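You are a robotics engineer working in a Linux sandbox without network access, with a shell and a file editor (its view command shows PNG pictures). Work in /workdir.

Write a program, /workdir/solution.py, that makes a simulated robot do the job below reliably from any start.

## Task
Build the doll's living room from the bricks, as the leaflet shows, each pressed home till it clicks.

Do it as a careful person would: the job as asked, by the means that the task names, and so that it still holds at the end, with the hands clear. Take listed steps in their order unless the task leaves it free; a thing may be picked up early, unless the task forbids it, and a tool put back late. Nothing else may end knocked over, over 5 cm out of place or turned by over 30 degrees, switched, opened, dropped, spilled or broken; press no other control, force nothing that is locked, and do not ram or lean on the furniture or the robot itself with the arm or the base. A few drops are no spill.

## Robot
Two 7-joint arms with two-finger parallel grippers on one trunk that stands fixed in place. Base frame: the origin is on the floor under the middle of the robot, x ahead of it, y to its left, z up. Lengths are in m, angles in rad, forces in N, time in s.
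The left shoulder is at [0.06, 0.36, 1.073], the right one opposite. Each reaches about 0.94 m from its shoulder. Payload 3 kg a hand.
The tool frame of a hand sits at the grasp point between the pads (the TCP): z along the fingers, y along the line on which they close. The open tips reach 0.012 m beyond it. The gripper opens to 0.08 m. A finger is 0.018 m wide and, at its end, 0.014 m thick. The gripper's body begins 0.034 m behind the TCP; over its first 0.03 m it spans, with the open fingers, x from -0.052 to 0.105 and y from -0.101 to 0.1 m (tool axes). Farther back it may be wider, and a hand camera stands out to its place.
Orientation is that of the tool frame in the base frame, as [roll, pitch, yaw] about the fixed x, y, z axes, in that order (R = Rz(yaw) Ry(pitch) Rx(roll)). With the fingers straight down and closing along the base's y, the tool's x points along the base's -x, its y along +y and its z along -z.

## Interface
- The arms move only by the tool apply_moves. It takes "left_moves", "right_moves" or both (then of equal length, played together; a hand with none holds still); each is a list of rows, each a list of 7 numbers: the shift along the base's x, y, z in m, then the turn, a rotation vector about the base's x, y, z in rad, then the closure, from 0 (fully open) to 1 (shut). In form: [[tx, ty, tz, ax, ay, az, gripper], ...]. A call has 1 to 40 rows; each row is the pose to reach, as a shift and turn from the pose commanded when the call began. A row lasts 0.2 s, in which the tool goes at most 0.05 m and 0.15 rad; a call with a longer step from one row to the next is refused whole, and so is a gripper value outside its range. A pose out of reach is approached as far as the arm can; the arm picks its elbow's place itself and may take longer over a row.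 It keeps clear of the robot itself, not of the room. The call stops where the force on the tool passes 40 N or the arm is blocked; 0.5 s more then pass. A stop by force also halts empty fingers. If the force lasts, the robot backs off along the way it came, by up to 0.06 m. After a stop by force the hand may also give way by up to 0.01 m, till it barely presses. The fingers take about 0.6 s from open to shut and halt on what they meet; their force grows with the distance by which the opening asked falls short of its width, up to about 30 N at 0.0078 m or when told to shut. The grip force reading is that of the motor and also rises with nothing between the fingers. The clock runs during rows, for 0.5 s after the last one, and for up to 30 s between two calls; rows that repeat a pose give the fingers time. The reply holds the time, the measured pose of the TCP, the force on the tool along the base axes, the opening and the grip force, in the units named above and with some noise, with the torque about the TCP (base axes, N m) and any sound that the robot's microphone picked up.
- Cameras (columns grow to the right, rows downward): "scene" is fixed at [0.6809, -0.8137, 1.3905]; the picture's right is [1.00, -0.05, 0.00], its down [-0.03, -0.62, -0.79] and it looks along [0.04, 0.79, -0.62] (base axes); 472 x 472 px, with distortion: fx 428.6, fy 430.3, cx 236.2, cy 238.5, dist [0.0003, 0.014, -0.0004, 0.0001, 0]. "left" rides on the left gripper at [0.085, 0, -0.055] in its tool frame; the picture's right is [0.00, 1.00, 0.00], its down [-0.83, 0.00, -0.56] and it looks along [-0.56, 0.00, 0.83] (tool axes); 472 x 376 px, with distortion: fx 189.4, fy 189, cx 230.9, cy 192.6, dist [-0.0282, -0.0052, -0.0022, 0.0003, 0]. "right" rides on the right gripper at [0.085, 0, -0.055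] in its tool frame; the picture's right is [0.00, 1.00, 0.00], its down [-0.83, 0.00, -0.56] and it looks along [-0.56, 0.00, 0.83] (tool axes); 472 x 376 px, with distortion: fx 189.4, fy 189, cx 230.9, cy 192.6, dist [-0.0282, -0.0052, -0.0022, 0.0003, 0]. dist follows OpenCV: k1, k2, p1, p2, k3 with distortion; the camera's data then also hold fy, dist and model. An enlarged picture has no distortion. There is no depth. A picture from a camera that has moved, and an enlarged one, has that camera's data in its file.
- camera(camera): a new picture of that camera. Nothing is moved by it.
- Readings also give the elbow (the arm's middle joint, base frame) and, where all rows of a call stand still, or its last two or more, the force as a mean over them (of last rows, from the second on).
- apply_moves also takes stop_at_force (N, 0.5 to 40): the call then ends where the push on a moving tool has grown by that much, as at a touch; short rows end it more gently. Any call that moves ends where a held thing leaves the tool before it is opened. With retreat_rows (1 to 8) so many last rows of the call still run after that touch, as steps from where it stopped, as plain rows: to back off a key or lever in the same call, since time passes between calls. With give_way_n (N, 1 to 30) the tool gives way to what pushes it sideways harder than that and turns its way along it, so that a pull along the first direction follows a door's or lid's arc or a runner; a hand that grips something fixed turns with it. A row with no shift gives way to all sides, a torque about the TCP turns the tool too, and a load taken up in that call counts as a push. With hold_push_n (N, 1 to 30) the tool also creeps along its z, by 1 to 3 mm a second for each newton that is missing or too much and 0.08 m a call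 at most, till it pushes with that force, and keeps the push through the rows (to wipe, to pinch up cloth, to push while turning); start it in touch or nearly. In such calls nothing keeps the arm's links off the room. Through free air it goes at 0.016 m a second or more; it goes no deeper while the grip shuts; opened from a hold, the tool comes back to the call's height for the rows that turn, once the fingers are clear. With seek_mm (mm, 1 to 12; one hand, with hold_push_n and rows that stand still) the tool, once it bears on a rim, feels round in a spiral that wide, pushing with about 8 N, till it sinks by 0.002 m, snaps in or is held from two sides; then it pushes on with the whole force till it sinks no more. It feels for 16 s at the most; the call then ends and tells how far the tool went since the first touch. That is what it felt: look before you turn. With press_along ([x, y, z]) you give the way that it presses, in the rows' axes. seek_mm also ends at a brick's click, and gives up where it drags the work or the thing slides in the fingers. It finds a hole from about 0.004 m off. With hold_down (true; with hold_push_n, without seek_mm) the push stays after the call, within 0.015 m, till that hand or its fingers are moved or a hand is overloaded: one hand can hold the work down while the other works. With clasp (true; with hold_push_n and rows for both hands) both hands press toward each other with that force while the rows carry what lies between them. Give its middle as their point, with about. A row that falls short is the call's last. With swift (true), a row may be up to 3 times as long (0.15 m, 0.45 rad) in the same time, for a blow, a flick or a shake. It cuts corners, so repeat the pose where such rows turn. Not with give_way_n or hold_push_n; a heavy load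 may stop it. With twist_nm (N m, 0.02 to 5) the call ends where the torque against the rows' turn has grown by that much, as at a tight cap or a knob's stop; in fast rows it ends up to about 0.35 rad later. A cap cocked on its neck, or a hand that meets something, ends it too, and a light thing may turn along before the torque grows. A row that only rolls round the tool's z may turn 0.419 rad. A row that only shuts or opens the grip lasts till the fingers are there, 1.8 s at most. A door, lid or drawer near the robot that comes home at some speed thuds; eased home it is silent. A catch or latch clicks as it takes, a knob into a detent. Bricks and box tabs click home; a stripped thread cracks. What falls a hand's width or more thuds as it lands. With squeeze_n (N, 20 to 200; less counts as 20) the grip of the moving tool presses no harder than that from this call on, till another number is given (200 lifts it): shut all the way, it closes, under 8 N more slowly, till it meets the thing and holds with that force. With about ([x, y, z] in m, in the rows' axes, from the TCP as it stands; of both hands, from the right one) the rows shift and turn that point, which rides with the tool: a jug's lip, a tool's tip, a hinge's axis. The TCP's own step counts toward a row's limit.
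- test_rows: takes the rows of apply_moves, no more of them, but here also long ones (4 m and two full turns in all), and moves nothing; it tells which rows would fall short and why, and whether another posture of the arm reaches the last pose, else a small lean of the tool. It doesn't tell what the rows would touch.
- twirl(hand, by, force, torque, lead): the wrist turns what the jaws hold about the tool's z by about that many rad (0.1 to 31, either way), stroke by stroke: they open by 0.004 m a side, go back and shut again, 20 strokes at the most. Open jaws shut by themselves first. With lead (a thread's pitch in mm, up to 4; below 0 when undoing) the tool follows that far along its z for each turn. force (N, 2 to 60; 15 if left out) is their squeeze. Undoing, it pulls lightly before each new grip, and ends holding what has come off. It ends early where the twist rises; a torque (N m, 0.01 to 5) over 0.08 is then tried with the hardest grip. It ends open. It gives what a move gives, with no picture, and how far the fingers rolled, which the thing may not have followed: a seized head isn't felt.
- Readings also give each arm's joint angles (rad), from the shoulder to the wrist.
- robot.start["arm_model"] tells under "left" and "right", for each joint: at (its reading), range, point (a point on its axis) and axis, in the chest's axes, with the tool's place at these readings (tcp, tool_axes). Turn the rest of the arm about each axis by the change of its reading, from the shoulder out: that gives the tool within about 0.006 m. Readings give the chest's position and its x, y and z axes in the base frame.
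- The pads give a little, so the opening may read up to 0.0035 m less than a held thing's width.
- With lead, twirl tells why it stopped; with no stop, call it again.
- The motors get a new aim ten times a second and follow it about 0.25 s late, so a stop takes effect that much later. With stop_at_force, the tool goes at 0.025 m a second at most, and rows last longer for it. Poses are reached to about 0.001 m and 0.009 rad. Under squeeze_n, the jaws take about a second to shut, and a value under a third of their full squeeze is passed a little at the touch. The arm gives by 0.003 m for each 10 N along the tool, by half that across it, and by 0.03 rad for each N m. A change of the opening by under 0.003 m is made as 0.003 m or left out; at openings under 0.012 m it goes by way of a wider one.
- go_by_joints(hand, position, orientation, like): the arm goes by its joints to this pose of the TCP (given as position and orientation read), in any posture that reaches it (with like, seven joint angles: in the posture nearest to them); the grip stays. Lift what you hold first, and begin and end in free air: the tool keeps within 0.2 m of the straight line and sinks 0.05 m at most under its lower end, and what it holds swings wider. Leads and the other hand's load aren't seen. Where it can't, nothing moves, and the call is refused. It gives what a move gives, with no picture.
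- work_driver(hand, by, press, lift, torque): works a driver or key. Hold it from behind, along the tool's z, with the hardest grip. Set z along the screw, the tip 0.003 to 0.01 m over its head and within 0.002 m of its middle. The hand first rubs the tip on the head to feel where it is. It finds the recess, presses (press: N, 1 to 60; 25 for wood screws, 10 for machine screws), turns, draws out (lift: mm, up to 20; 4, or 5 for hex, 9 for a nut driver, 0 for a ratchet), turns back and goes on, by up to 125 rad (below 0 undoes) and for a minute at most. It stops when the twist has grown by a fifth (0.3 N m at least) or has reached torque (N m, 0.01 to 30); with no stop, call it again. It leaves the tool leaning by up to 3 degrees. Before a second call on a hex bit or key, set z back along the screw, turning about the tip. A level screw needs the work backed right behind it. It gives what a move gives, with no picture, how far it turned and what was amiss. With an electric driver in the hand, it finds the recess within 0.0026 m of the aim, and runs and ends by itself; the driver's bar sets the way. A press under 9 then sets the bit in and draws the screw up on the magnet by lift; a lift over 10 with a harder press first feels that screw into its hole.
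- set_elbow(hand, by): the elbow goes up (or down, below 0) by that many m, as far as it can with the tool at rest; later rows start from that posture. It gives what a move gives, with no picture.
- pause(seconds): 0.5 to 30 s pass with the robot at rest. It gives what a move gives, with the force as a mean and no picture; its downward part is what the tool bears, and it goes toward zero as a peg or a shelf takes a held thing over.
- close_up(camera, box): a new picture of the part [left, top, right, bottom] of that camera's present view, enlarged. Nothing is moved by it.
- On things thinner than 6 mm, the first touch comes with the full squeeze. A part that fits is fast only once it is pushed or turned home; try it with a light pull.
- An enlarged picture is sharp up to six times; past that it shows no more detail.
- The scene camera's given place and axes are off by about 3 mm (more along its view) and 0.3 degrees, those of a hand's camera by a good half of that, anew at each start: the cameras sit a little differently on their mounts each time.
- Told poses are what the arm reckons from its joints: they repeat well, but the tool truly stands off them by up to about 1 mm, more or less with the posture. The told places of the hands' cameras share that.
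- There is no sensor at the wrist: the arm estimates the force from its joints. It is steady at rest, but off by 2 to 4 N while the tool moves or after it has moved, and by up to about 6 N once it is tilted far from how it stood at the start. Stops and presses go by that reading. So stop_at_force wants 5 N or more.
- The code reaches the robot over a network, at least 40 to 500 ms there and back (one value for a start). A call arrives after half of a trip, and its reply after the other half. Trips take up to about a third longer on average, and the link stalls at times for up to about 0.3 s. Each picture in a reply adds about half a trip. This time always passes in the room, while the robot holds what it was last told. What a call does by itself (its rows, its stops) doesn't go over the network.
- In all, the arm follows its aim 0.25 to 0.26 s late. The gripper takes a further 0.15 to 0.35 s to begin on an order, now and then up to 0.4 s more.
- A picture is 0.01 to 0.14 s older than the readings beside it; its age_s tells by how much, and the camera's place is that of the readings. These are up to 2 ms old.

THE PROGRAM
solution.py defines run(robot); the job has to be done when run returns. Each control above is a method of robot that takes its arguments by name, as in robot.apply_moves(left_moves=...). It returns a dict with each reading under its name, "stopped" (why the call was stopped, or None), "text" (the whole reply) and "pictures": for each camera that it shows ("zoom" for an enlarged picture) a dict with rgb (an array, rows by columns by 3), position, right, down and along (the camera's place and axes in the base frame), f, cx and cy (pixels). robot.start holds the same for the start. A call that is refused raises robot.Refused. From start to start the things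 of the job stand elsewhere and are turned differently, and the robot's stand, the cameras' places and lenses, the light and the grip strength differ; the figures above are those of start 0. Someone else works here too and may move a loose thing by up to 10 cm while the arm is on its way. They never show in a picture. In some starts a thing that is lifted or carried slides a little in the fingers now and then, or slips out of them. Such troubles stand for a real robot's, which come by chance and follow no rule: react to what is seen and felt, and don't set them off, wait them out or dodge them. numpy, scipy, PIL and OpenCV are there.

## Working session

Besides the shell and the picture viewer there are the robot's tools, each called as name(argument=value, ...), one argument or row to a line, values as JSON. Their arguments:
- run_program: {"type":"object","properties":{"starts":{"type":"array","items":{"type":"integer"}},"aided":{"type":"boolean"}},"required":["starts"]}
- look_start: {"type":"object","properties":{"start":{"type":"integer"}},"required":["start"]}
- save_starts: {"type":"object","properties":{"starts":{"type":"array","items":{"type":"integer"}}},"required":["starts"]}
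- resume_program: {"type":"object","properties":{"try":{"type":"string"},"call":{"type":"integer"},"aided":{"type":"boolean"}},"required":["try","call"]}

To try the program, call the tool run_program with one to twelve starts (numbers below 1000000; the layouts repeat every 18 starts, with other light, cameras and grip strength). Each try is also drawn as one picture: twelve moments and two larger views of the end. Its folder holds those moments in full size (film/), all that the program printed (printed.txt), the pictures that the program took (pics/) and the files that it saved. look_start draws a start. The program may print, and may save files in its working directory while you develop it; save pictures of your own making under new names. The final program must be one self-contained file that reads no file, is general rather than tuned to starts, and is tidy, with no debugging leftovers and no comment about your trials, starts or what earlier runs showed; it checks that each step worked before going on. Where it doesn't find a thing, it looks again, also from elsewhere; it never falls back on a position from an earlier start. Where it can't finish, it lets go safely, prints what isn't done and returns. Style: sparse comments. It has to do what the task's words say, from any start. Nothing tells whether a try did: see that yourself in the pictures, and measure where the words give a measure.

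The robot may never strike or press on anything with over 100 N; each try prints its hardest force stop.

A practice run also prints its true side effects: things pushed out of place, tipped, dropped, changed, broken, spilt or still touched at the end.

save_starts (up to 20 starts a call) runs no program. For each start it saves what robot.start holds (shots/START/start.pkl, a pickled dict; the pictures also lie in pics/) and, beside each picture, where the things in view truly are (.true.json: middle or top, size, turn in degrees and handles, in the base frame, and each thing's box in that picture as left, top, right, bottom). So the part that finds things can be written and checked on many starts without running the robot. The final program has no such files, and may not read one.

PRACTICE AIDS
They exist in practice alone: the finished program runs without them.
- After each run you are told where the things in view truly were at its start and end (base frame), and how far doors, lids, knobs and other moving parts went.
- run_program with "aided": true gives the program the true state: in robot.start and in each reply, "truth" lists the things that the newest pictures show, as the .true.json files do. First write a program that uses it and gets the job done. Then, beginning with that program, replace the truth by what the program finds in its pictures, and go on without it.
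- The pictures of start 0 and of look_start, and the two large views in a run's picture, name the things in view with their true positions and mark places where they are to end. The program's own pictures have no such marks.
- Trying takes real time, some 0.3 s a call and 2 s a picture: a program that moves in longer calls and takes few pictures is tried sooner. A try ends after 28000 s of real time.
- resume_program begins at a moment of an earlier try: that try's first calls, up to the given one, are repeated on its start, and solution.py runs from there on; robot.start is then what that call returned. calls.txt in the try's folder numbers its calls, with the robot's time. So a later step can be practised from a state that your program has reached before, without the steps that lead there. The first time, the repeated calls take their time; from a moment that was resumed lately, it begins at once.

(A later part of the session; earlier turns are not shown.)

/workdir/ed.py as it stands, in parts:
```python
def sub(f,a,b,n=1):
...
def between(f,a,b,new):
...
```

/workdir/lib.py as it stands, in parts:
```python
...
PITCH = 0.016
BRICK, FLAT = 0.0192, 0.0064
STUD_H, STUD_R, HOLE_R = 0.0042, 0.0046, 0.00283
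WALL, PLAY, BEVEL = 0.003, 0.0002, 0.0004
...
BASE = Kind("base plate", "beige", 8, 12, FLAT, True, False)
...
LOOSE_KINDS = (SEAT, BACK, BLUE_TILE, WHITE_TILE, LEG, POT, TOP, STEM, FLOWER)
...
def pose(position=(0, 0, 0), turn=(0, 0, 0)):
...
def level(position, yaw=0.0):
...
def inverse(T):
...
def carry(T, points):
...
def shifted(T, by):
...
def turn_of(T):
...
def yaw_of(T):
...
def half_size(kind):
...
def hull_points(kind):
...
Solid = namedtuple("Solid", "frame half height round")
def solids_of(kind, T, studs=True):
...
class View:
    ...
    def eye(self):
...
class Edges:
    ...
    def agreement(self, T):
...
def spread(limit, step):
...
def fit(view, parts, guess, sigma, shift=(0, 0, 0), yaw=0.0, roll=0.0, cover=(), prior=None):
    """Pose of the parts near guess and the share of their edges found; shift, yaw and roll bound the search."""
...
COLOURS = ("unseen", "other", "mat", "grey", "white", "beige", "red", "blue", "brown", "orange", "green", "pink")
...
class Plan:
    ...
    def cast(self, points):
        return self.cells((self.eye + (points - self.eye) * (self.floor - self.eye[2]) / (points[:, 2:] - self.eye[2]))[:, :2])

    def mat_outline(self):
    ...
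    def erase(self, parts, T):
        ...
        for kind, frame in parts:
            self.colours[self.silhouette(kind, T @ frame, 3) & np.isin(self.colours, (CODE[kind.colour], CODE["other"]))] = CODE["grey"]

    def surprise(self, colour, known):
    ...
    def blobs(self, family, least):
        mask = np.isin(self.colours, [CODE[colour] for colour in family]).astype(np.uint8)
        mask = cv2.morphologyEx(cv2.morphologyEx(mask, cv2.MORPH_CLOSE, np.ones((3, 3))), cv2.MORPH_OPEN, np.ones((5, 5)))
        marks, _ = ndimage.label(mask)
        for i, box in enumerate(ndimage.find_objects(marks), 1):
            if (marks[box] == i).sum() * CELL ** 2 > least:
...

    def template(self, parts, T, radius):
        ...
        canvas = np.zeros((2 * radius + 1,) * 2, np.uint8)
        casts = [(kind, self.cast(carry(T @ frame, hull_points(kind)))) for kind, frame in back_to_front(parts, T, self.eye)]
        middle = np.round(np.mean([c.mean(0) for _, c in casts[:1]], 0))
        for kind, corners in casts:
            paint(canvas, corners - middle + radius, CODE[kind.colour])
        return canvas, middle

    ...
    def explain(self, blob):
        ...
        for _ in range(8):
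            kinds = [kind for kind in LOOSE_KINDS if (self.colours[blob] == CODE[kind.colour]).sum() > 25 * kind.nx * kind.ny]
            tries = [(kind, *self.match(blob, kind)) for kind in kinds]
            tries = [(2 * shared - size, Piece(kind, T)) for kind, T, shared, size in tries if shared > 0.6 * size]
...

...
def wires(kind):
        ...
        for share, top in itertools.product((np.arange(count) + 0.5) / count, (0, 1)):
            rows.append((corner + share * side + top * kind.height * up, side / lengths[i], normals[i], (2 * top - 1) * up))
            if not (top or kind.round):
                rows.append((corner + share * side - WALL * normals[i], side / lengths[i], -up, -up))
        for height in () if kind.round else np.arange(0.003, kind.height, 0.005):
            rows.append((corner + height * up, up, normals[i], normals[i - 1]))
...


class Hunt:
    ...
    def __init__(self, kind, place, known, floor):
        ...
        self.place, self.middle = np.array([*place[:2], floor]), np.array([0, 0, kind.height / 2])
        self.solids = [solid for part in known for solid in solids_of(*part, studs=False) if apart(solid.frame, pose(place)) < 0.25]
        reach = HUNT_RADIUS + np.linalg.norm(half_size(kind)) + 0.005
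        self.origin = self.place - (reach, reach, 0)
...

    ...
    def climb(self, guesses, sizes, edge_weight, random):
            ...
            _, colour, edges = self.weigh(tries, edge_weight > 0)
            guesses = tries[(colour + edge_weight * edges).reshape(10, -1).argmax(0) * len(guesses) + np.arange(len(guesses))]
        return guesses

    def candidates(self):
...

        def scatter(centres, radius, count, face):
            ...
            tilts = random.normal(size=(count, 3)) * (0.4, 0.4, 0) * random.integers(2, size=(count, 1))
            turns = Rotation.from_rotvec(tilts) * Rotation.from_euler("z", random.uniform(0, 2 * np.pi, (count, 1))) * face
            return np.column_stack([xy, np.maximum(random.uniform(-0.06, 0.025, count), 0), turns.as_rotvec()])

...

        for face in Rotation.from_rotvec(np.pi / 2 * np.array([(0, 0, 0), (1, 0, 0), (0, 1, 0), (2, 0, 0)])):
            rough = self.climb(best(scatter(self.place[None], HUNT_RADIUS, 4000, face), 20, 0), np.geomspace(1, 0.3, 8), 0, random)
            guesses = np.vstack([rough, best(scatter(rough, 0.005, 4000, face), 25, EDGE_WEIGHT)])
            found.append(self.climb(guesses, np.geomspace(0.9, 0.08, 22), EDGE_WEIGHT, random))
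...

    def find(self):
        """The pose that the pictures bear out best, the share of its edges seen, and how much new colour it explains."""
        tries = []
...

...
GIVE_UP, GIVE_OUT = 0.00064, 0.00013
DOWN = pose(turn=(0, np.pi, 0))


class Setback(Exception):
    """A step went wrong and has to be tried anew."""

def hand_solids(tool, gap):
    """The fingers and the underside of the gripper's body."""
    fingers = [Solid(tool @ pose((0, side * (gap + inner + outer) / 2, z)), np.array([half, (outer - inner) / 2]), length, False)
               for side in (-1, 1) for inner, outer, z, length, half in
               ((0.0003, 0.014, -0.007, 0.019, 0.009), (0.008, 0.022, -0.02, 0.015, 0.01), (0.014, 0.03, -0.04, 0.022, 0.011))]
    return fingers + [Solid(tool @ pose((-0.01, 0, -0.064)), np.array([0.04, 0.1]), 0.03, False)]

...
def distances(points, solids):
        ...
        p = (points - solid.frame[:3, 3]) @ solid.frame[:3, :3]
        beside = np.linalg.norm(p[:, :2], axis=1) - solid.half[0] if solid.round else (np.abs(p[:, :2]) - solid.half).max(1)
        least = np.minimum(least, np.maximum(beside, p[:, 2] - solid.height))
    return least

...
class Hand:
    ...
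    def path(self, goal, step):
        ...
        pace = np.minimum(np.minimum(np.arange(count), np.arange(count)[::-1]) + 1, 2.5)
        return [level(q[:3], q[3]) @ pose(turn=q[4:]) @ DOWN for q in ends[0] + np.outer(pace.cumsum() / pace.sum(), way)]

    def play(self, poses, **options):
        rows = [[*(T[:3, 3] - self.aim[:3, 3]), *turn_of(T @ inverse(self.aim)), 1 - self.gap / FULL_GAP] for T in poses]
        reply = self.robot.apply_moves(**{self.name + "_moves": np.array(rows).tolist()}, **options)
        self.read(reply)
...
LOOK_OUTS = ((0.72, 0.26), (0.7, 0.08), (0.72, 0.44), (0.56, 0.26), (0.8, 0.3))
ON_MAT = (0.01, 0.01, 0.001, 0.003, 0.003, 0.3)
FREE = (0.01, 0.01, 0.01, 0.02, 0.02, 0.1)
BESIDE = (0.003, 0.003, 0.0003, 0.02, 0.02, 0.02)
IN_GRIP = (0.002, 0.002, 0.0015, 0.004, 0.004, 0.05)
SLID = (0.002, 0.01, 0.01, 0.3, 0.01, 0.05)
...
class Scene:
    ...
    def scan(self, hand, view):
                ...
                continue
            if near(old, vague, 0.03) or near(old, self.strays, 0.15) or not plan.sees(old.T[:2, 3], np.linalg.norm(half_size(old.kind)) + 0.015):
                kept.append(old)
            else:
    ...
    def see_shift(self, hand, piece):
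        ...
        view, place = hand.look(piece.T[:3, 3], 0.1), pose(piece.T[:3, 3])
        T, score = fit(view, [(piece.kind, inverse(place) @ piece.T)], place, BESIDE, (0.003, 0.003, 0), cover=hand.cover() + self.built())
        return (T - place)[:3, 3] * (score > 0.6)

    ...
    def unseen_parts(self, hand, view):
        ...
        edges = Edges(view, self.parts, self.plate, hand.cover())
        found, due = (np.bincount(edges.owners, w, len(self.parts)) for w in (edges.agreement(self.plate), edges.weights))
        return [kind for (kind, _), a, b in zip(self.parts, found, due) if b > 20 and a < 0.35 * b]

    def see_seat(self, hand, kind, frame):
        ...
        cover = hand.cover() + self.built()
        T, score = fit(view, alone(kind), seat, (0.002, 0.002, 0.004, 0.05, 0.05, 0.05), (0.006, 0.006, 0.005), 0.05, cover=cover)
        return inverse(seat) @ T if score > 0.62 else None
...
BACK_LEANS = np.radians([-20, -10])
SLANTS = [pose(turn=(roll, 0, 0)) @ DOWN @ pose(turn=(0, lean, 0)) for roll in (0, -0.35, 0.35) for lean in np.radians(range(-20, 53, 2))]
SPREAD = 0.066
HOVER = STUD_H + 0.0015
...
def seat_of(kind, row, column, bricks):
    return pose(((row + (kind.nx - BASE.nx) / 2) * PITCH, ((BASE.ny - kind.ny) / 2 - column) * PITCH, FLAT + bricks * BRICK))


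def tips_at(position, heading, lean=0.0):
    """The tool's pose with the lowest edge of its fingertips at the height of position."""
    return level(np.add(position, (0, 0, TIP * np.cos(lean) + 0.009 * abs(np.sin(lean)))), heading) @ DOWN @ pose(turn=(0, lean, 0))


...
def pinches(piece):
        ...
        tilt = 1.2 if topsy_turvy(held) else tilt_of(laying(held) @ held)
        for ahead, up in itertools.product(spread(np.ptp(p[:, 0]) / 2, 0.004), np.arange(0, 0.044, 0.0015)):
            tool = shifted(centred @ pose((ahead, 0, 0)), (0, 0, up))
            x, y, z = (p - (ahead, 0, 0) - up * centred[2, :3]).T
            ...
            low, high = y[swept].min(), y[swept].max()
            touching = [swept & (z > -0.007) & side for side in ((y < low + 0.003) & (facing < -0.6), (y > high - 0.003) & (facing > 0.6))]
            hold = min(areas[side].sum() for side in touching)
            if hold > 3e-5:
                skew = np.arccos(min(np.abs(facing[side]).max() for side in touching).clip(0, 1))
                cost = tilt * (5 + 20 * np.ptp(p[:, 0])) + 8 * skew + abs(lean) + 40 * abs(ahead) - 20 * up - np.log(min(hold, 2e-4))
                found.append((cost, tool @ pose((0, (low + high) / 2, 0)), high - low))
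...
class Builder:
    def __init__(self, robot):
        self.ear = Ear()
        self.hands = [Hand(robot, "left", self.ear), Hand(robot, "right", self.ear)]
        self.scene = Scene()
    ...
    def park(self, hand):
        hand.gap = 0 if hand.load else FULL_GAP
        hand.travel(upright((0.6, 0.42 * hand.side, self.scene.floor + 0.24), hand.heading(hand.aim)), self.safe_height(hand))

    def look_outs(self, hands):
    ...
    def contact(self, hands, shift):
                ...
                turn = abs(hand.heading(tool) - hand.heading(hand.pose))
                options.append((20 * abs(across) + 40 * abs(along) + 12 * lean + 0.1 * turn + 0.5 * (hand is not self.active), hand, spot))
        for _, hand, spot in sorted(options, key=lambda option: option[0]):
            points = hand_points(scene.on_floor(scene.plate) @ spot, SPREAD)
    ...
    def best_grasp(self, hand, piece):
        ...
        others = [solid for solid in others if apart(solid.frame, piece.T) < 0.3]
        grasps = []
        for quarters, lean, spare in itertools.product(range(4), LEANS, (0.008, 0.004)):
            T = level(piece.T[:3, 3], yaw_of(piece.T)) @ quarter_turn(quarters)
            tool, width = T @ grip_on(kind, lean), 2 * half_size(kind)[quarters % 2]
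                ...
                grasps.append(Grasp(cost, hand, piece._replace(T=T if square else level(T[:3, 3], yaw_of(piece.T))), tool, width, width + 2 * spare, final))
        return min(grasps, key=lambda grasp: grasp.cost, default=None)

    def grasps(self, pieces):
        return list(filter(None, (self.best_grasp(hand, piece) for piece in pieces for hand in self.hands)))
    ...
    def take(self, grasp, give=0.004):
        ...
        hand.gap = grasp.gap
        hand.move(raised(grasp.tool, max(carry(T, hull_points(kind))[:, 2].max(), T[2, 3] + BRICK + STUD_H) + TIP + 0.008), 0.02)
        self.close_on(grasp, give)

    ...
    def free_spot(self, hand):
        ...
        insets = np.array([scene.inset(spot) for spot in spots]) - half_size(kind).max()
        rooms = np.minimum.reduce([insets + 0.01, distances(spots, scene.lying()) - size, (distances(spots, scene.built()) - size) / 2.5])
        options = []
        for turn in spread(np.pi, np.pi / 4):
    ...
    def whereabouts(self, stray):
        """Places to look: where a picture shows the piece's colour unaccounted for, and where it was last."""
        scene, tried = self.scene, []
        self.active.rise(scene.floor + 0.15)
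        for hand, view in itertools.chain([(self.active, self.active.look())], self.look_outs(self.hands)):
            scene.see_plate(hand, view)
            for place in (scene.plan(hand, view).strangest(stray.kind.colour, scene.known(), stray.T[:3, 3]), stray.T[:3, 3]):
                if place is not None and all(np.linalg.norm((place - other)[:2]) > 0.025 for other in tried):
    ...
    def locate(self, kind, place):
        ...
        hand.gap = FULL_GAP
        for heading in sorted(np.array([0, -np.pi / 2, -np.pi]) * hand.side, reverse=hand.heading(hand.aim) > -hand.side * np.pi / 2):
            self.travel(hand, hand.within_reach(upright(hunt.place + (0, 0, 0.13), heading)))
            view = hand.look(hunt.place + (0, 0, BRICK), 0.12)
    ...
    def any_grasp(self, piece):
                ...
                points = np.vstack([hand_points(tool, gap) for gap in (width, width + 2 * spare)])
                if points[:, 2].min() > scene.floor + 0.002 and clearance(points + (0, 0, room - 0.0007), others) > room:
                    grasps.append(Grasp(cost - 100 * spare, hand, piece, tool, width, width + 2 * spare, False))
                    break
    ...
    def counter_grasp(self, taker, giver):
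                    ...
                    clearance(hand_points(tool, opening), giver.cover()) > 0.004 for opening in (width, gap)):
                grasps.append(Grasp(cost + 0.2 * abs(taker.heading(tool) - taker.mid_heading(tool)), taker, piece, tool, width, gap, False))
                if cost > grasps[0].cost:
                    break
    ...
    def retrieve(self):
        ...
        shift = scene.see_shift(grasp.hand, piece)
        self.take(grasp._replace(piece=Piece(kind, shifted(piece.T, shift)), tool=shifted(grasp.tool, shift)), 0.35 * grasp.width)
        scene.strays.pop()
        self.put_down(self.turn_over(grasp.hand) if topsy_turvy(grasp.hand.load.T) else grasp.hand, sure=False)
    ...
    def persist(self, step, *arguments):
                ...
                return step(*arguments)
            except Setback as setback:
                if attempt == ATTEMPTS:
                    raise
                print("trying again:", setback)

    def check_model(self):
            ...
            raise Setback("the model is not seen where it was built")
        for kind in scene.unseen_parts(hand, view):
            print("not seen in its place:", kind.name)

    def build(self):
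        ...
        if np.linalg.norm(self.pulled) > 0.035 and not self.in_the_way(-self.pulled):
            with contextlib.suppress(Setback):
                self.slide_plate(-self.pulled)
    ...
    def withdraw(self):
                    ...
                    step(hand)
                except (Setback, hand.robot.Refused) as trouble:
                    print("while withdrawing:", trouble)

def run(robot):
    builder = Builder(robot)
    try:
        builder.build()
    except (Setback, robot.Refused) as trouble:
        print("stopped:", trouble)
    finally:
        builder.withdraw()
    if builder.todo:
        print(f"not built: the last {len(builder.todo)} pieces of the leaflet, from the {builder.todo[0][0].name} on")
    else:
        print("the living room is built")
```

```bash
cd /workdir && cp -r src src_023 && python3 - <<'E'
from ed import *
X='src/35_stray.py'
sub(C,'''        return self.cells((self.eye + (points - self.eye) * (self.floor - self.eye[2]) / (points[:, 2:] - self.eye[2]))[:, :2])
''','''        rays = points - self.eye
        return self.cells((self.eye + rays * (self.floor - self.eye[2]) / rays[:, 2:])[:, :2])
''')
sub(C,'''            self.colours[self.silhouette(kind, T @ frame, 3) & np.isin(self.colours, (CODE[kind.colour], CODE["other"]))] = CODE["grey"]
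''','''            own = np.isin(self.colours, (CODE[kind.colour], CODE["other"]))
            self.colours[own & self.silhouette(kind, T @ frame, 3)] = CODE["grey"]
''')
sub(C,'''        mask = cv2.morphologyEx(cv2.morphologyEx(mask, cv2.MORPH_CLOSE, np.ones((3, 3))), cv2.MORPH_OPEN, np.ones((5, 5)))
        marks, _ = ndimage.label(mask)
''','''        mask = cv2.morphologyEx(mask, cv2.MORPH_CLOSE, np.ones((3, 3)))
        marks, _ = ndimage.label(cv2.morphologyEx(mask, cv2.MORPH_OPEN, np.ones((5, 5))))
''')
sub(C,'''        casts = [(kind, self.cast(carry(T @ frame, hull_points(kind)))) for kind, frame in back_to_front(parts, T, self.eye)]
        middle = np.round(np.mean([c.mean(0) for _, c in casts[:1]], 0))
''','''        casts = [(kind, self.cast(carry(T @ frame, hull_points(kind))))
                 for kind, frame in back_to_front(parts, T, self.eye)]
        middle = np.round(casts[0][1].mean(0))
''')
sub(C,'''            kinds = [kind for kind in LOOSE_KINDS if (self.colours[blob] == CODE[kind.colour]).sum() > 25 * kind.nx * kind.ny]
''','''            counts = np.bincount(self.colours[blob], minlength=len(COLOURS))
            kinds = [kind for kind in LOOSE_KINDS if counts[CODE[kind.colour]] > 25 * kind.nx * kind.ny]
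''')
sub(X,'''            rows.append((corner + share * side + top * kind.height * up, side / lengths[i], normals[i], (2 * top - 1) * up))
            if not (top or kind.round):
                rows.append((corner + share * side - WALL * normals[i], side / lengths[i], -up, -up))
''','''            point, tangent = corner + share * side, side / lengths[i]
            rows.append((point + top * kind.height * up, tangent, normals[i], (2 * top - 1) * up))
            if not (top or kind.round):
                rows.append((point - WALL * normals[i], tangent, -up, -up))
''')
sub(X,'''for solid in solids_of(*part, studs=False) if apart''','''for solid in solids_of(*part, studs=False)
                       if apart''')
sub(X,'''            guesses = tries[(colour + edge_weight * edges).reshape(10, -1).argmax(0) * len(guesses) + np.arange(len(guesses))]
''','''            best = (colour + edge_weight * edges).reshape(10, -1).argmax(0)
            guesses = tries[best * len(guesses) + np.arange(len(guesses))]
''')
sub(X,'''            turns = Rotation.from_rotvec(tilts) * Rotation.from_euler("z", random.uniform(0, 2 * np.pi, (count, 1))) * face
''','''            yaws = random.uniform(0, 2 * np.pi, (count, 1))
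            turns = Rotation.from_rotvec(tilts) * Rotation.from_euler("z", yaws) * face
''')
sub(X,'''            rough = self.climb(best(scatter(self.place[None], HUNT_RADIUS, 4000, face), 20, 0), np.geomspace(1, 0.3, 8), 0, random)
''','''            rough = best(scatter(self.place[None], HUNT_RADIUS, 4000, face), 20, 0)
            rough = self.climb(rough, np.geomspace(1, 0.3, 8), 0, random)
''')
sub(X,'''The pose that the pictures bear out best, the share of its edges seen, and how much new colour it explains.''','''The pose that the pictures bear out best, the share of its edges seen, and the new colour it explains.''')
between(H,'    fingers = [Solid(tool @ pose((0, side','    return fingers + [Solid','''    fingers = [Solid(tool @ pose((0, side * (gap + inner + outer) / 2, z)),
                     np.array([half, (outer - inner) / 2]), length, False)
               for side in (-1, 1) for inner, outer, z, length, half in FINGER]
''')
sub(H,'''DOWN = pose(turn=(0, np.pi, 0))
''','''DOWN = pose(turn=(0, np.pi, 0))

# A finger as three boxes: inner and outer face from the pad, start and length along the tool, half width.
FINGER = ((0.0003, 0.014, -0.007, 0.019, 0.009), (0.008, 0.022, -0.02, 0.015, 0.01), (0.014, 0.03, -0.04, 0.022, 0.011))
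''')
sub(H,'''        beside = np.linalg.norm(p[:, :2], axis=1) - solid.half[0] if solid.round else (np.abs(p[:, :2]) - solid.half).max(1)
        least = np.minimum(least, np.maximum(beside, p[:, 2] - solid.height))
''','''        out = np.linalg.norm(p[:, :2], axis=1, keepdims=True) if solid.round else np.abs(p[:, :2])
        least = np.minimum(least, np.maximum((out - solid.half).max(1), p[:, 2] - solid.height))
''')
sub(H,'''        return [level(q[:3], q[3]) @ pose(turn=q[4:]) @ DOWN for q in ends[0] + np.outer(pace.cumsum() / pace.sum(), way)]
''','''        stations = ends[0] + np.outer(pace.cumsum() / pace.sum(), way)
        return [level(q[:3], q[3]) @ pose(turn=q[4:]) @ DOWN for q in stations]
''')
sub(H,'''        rows = [[*(T[:3, 3] - self.aim[:3, 3]), *turn_of(T @ inverse(self.aim)), 1 - self.gap / FULL_GAP] for T in poses]
''','''        closure = 1 - self.gap / FULL_GAP
        rows = [[*(T[:3, 3] - self.aim[:3, 3]), *turn_of(T @ inverse(self.aim)), closure] for T in poses]
''')
sub(S,'''            if near(old, vague, 0.03) or near(old, self.strays, 0.15) or not plan.sees(old.T[:2, 3], np.linalg.norm(half_size(old.kind)) + 0.015):
''','''            in_view = plan.sees(old.T[:2, 3], np.linalg.norm(half_size(old.kind)) + 0.015)
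            if near(old, vague, 0.03) or near(old, self.strays, 0.15) or not in_view:
''')
sub(S,'''        T, score = fit(view, [(piece.kind, inverse(place) @ piece.T)], place, BESIDE, (0.003, 0.003, 0), cover=hand.cover() + self.built())
''','''        parts = [(piece.kind, inverse(place) @ piece.T)]
        T, score = fit(view, parts, place, BESIDE, (0.003, 0.003, 0), cover=hand.cover() + self.built())
''')
sub(S,'''        found, due = (np.bincount(edges.owners, w, len(self.parts)) for w in (edges.agreement(self.plate), edges.weights))
''','''        found = np.bincount(edges.owners, edges.agreement(self.plate), len(self.parts))
        due = np.bincount(edges.owners, edges.weights, len(self.parts))
''')
sub(S,'''(0.002, 0.002, 0.004, 0.05, 0.05, 0.05), (0.006''','''ON_STUDS, (0.006''')
sub(S,'''IN_GRIP = (''','''ON_STUDS = (0.002, 0.002, 0.004, 0.05, 0.05, 0.05)
IN_GRIP = (''')
sub(S,'''ON_MAT = (''','''
# How far a fit may stray from its guess, in x, y, z, roll, pitch and yaw.
ON_MAT = (''')
sub(J,'''@ pose(turn=(0, lean, 0)) for roll in (0, -0.35''','''@ pose(turn=(0, lean, 0))
          for roll in (0, -0.35''')
sub(J,'''    return pose(((row + (kind.nx - BASE.nx) / 2) * PITCH, ((BASE.ny - kind.ny) / 2 - column) * PITCH, FLAT + bricks * BRICK))
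''','''    x, y = row + (kind.nx - BASE.nx) / 2, (BASE.ny - kind.ny) / 2 - column
    return pose((x * PITCH, y * PITCH, FLAT + bricks * BRICK))
''')
sub(J,'''    return level(np.add(position, (0, 0, TIP * np.cos(lean) + 0.009 * abs(np.sin(lean)))), heading) @ DOWN @ pose(turn=(0, lean, 0))
''','''    height = TIP * np.cos(lean) + 0.009 * abs(np.sin(lean))
    return upright(np.add(position, (0, 0, height)), heading) @ pose(turn=(0, lean, 0))
''')
sub(J,'''            touching = [swept & (z > -0.007) & side for side in ((y < low + 0.003) & (facing < -0.6), (y > high - 0.003) & (facing > 0.6))]
''','''            on_pads = swept & (z > -0.007)
            touching = on_pads & (y < low + 0.003) & (facing < -0.6), on_pads & (y > high - 0.003) & (facing > 0.6)
''')
sub(J,'''        for ahead, up in itertools.product(spread(np.ptp(p[:, 0]) / 2, 0.004), np.arange(0, 0.044, 0.0015)):
''','''        length = np.ptp(p[:, 0])
        for ahead, up in itertools.product(spread(length / 2, 0.004), np.arange(0, 0.044, 0.0015)):
''')
sub(J,'''tilt * (5 + 20 * np.ptp(p[:, 0])) + 8 * skew + abs(lean) + 40 * abs(ahead) - 20 * up - np.log(min(hold, 2e-4))''',
'''(tilt * (5 + 20 * length) + 8 * skew + abs(lean) + 40 * abs(ahead) - 20 * up
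                        - np.log(min(hold, 2e-4)))''')
sub(J,'''        hand.travel(upright((0.6, 0.42 * hand.side, self.scene.floor + 0.24), hand.heading(hand.aim)), self.safe_height(hand))
''','''        place = (0.6, 0.42 * hand.side, self.scene.floor + 0.24)
        hand.travel(upright(place, hand.heading(hand.aim)), self.safe_height(hand))
''')
sub(J,'''                options.append((20 * abs(across) + 40 * abs(along) + 12 * lean + 0.1 * turn + 0.5 * (hand is not self.active), hand, spot))
''','''                cost = 20 * abs(across) + 40 * abs(along) + 12 * lean + 0.1 * turn + 0.5 * (hand is not self.active)
                options.append((cost, hand, spot))
''')
between(J,'''            T = level(piece.T[:3, 3], yaw_of(piece.T)) @ quarter_turn(quarters)''','''        return min(grasps, key=lambda grasp: grasp.cost, default=None)

    def grasps''','''            T = standing @ quarter_turn(quarters)
            tool, width = T @ grip_on(kind, lean), 2 * half_size(kind)[quarters % 2]
            gap, heading = width + 2 * spare, hand.heading(tool)
            if gap > FULL_GAP or not hand.reaches(tool):
                continue
            room = clearance(hand_points(tool, gap), others)
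            if room > 0.001:
                square = quarters % 2 == 0 or kind.nx == kind.ny
                final = square and lean == 0
                cost = (3 * (not final) + 2 * lean + 150 * (0.008 - spare) + 300 * max(0.004 - room, 0)
                        + 0.1 * abs(heading + hand.side * np.pi / 2) + 0.05 * abs(heading - hand.heading(hand.pose)))
                grasps.append(Grasp(cost, hand, Piece(kind, T if square else standing), tool, width, gap, final))
''')
sub(J,'''        grasps = []
        for quarters, lean, spare in''','''        standing, grasps = level(piece.T[:3, 3], yaw_of(piece.T)), []
        for quarters, lean, spare in''')
sub(J,'''        hand.move(raised(grasp.tool, max(carry(T, hull_points(kind))[:, 2].max(), T[2, 3] + BRICK + STUD_H) + TIP + 0.008), 0.02)
''','''        top = max(carry(T, hull_points(kind))[:, 2].max(), T[2, 3] + BRICK + STUD_H)
        hand.move(raised(grasp.tool, top + TIP + 0.008), 0.02)
''')
sub(J,'''distances(spots, scene.lying()) - size, (distances(spots, scene.built()) - size) / 2.5])''','''distances(spots, scene.lying()) - size,
                                   (distances(spots, scene.built()) - size) / 2.5])''')
sub(J,'''        scene, tried = self.scene, []
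        self.active.rise''','''        scene, last, tried = self.scene, stray.T[:3, 3], []
        self.active.rise''')
sub(J,'''scene.known(), stray.T[:3, 3]), stray.T[:3, 3]):''','''scene.known(), last), last):''')
sub(J,'''        for heading in sorted(np.array([0, -np.pi / 2, -np.pi]) * hand.side, reverse=hand.heading(hand.aim) > -hand.side * np.pi / 2):
''','''        headings = np.array([0, -np.pi / 2, -np.pi]) * hand.side
        for heading in sorted(headings, reverse=hand.heading(hand.aim) > headings[1]):
''')
sub(J,'''                if points[:, 2].min() > scene.floor + 0.002 and clearance(points + (0, 0, room - 0.0007), others) > room:
''','''                over_mat = points[:, 2].min() > scene.floor + 0.002
                if over_mat and clearance(points + (0, 0, room - 0.0007), others) > room:
''')
sub(J,'''                grasps.append(Grasp(cost + 0.2 * abs(taker.heading(tool) - taker.mid_heading(tool)), taker, piece, tool, width, gap, False))
''','''                twist = abs(taker.heading(tool) - taker.mid_heading(tool))
                grasps.append(Grasp(cost + 0.2 * twist, taker, piece, tool, width, gap, False))
''')
sub(J,'''        self.take(grasp._replace(piece=Piece(kind, shifted(piece.T, shift)), tool=shifted(grasp.tool, shift)), 0.35 * grasp.width)
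''','''        grasp = grasp._replace(piece=Piece(kind, shifted(piece.T, shift)), tool=shifted(grasp.tool, shift))
        self.take(grasp, 0.35 * grasp.width)
''')
# refusals are retried like setbacks; the last word is honest about the final check
sub(J,'''        self.ear = Ear()
''','''        self.troubles = (Setback, robot.Refused)
        self.ear = Ear()
''')
sub(J,'''            except Setback as setback:
                if attempt == ATTEMPTS:
                    raise
                print("trying again:", setback)''','''            except self.troubles as trouble:
                if attempt == ATTEMPTS:
                    raise
                print("trying again:", trouble)''')
sub(J,'except (Setback, hand.robot.Refused) as trouble','except self.troubles as trouble')
sub(J,'with contextlib.suppress(Setback):','with contextlib.suppress(*self.troubles):')
sub(J,'''        for kind in scene.unseen_parts(hand, view):
            print("not seen in its place:", kind.name)
''','''        missing = scene.unseen_parts(hand, view)
        if missing:
            raise Setback("not seen in its place: " + ", ".join(kind.name for kind in missing))
''')
between(J,'def run(robot):',None,'''def run(robot):
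    builder = Builder(robot)
    try:
        builder.build()
        print("the living room is built")
    except builder.troubles as trouble:
        print("stopped:", trouble)
    finally:
        builder.withdraw()
    if builder.todo:
        print("not built:", ", ".join(kind.name for kind, _ in builder.todo))
''')
E
cat > build.sh <<'E'
#!/bin/bash
cd /workdir
python3 - <<'P'
import glob
open('lib.py','w').write('\n\n\n'.join(open(f).read().strip('\n') for f in sorted(glob.glob('src/*.py')))+'\n')
P
if [ "$1" = final ]; then cp lib.py solution.py; else cat lib.py debug_tail.py > solution.py; fi
python3 -c "import solution"
E
./build.sh final; awk 'length>120 {print FILENAME":"FNR": "$0}' solution.py; wc -l solution.py; diff -r src_023 src | grep -c '^[<>]'; grep -l "not seen in its place" runs/*/printed.txt
```

```text
2039 solution.py
150
```

```bash
cd /workdir && cp -r src src_024 && cp solution.py final_024.py && grep -c "INJECT\|_log" solution.py
```

```text
0
```

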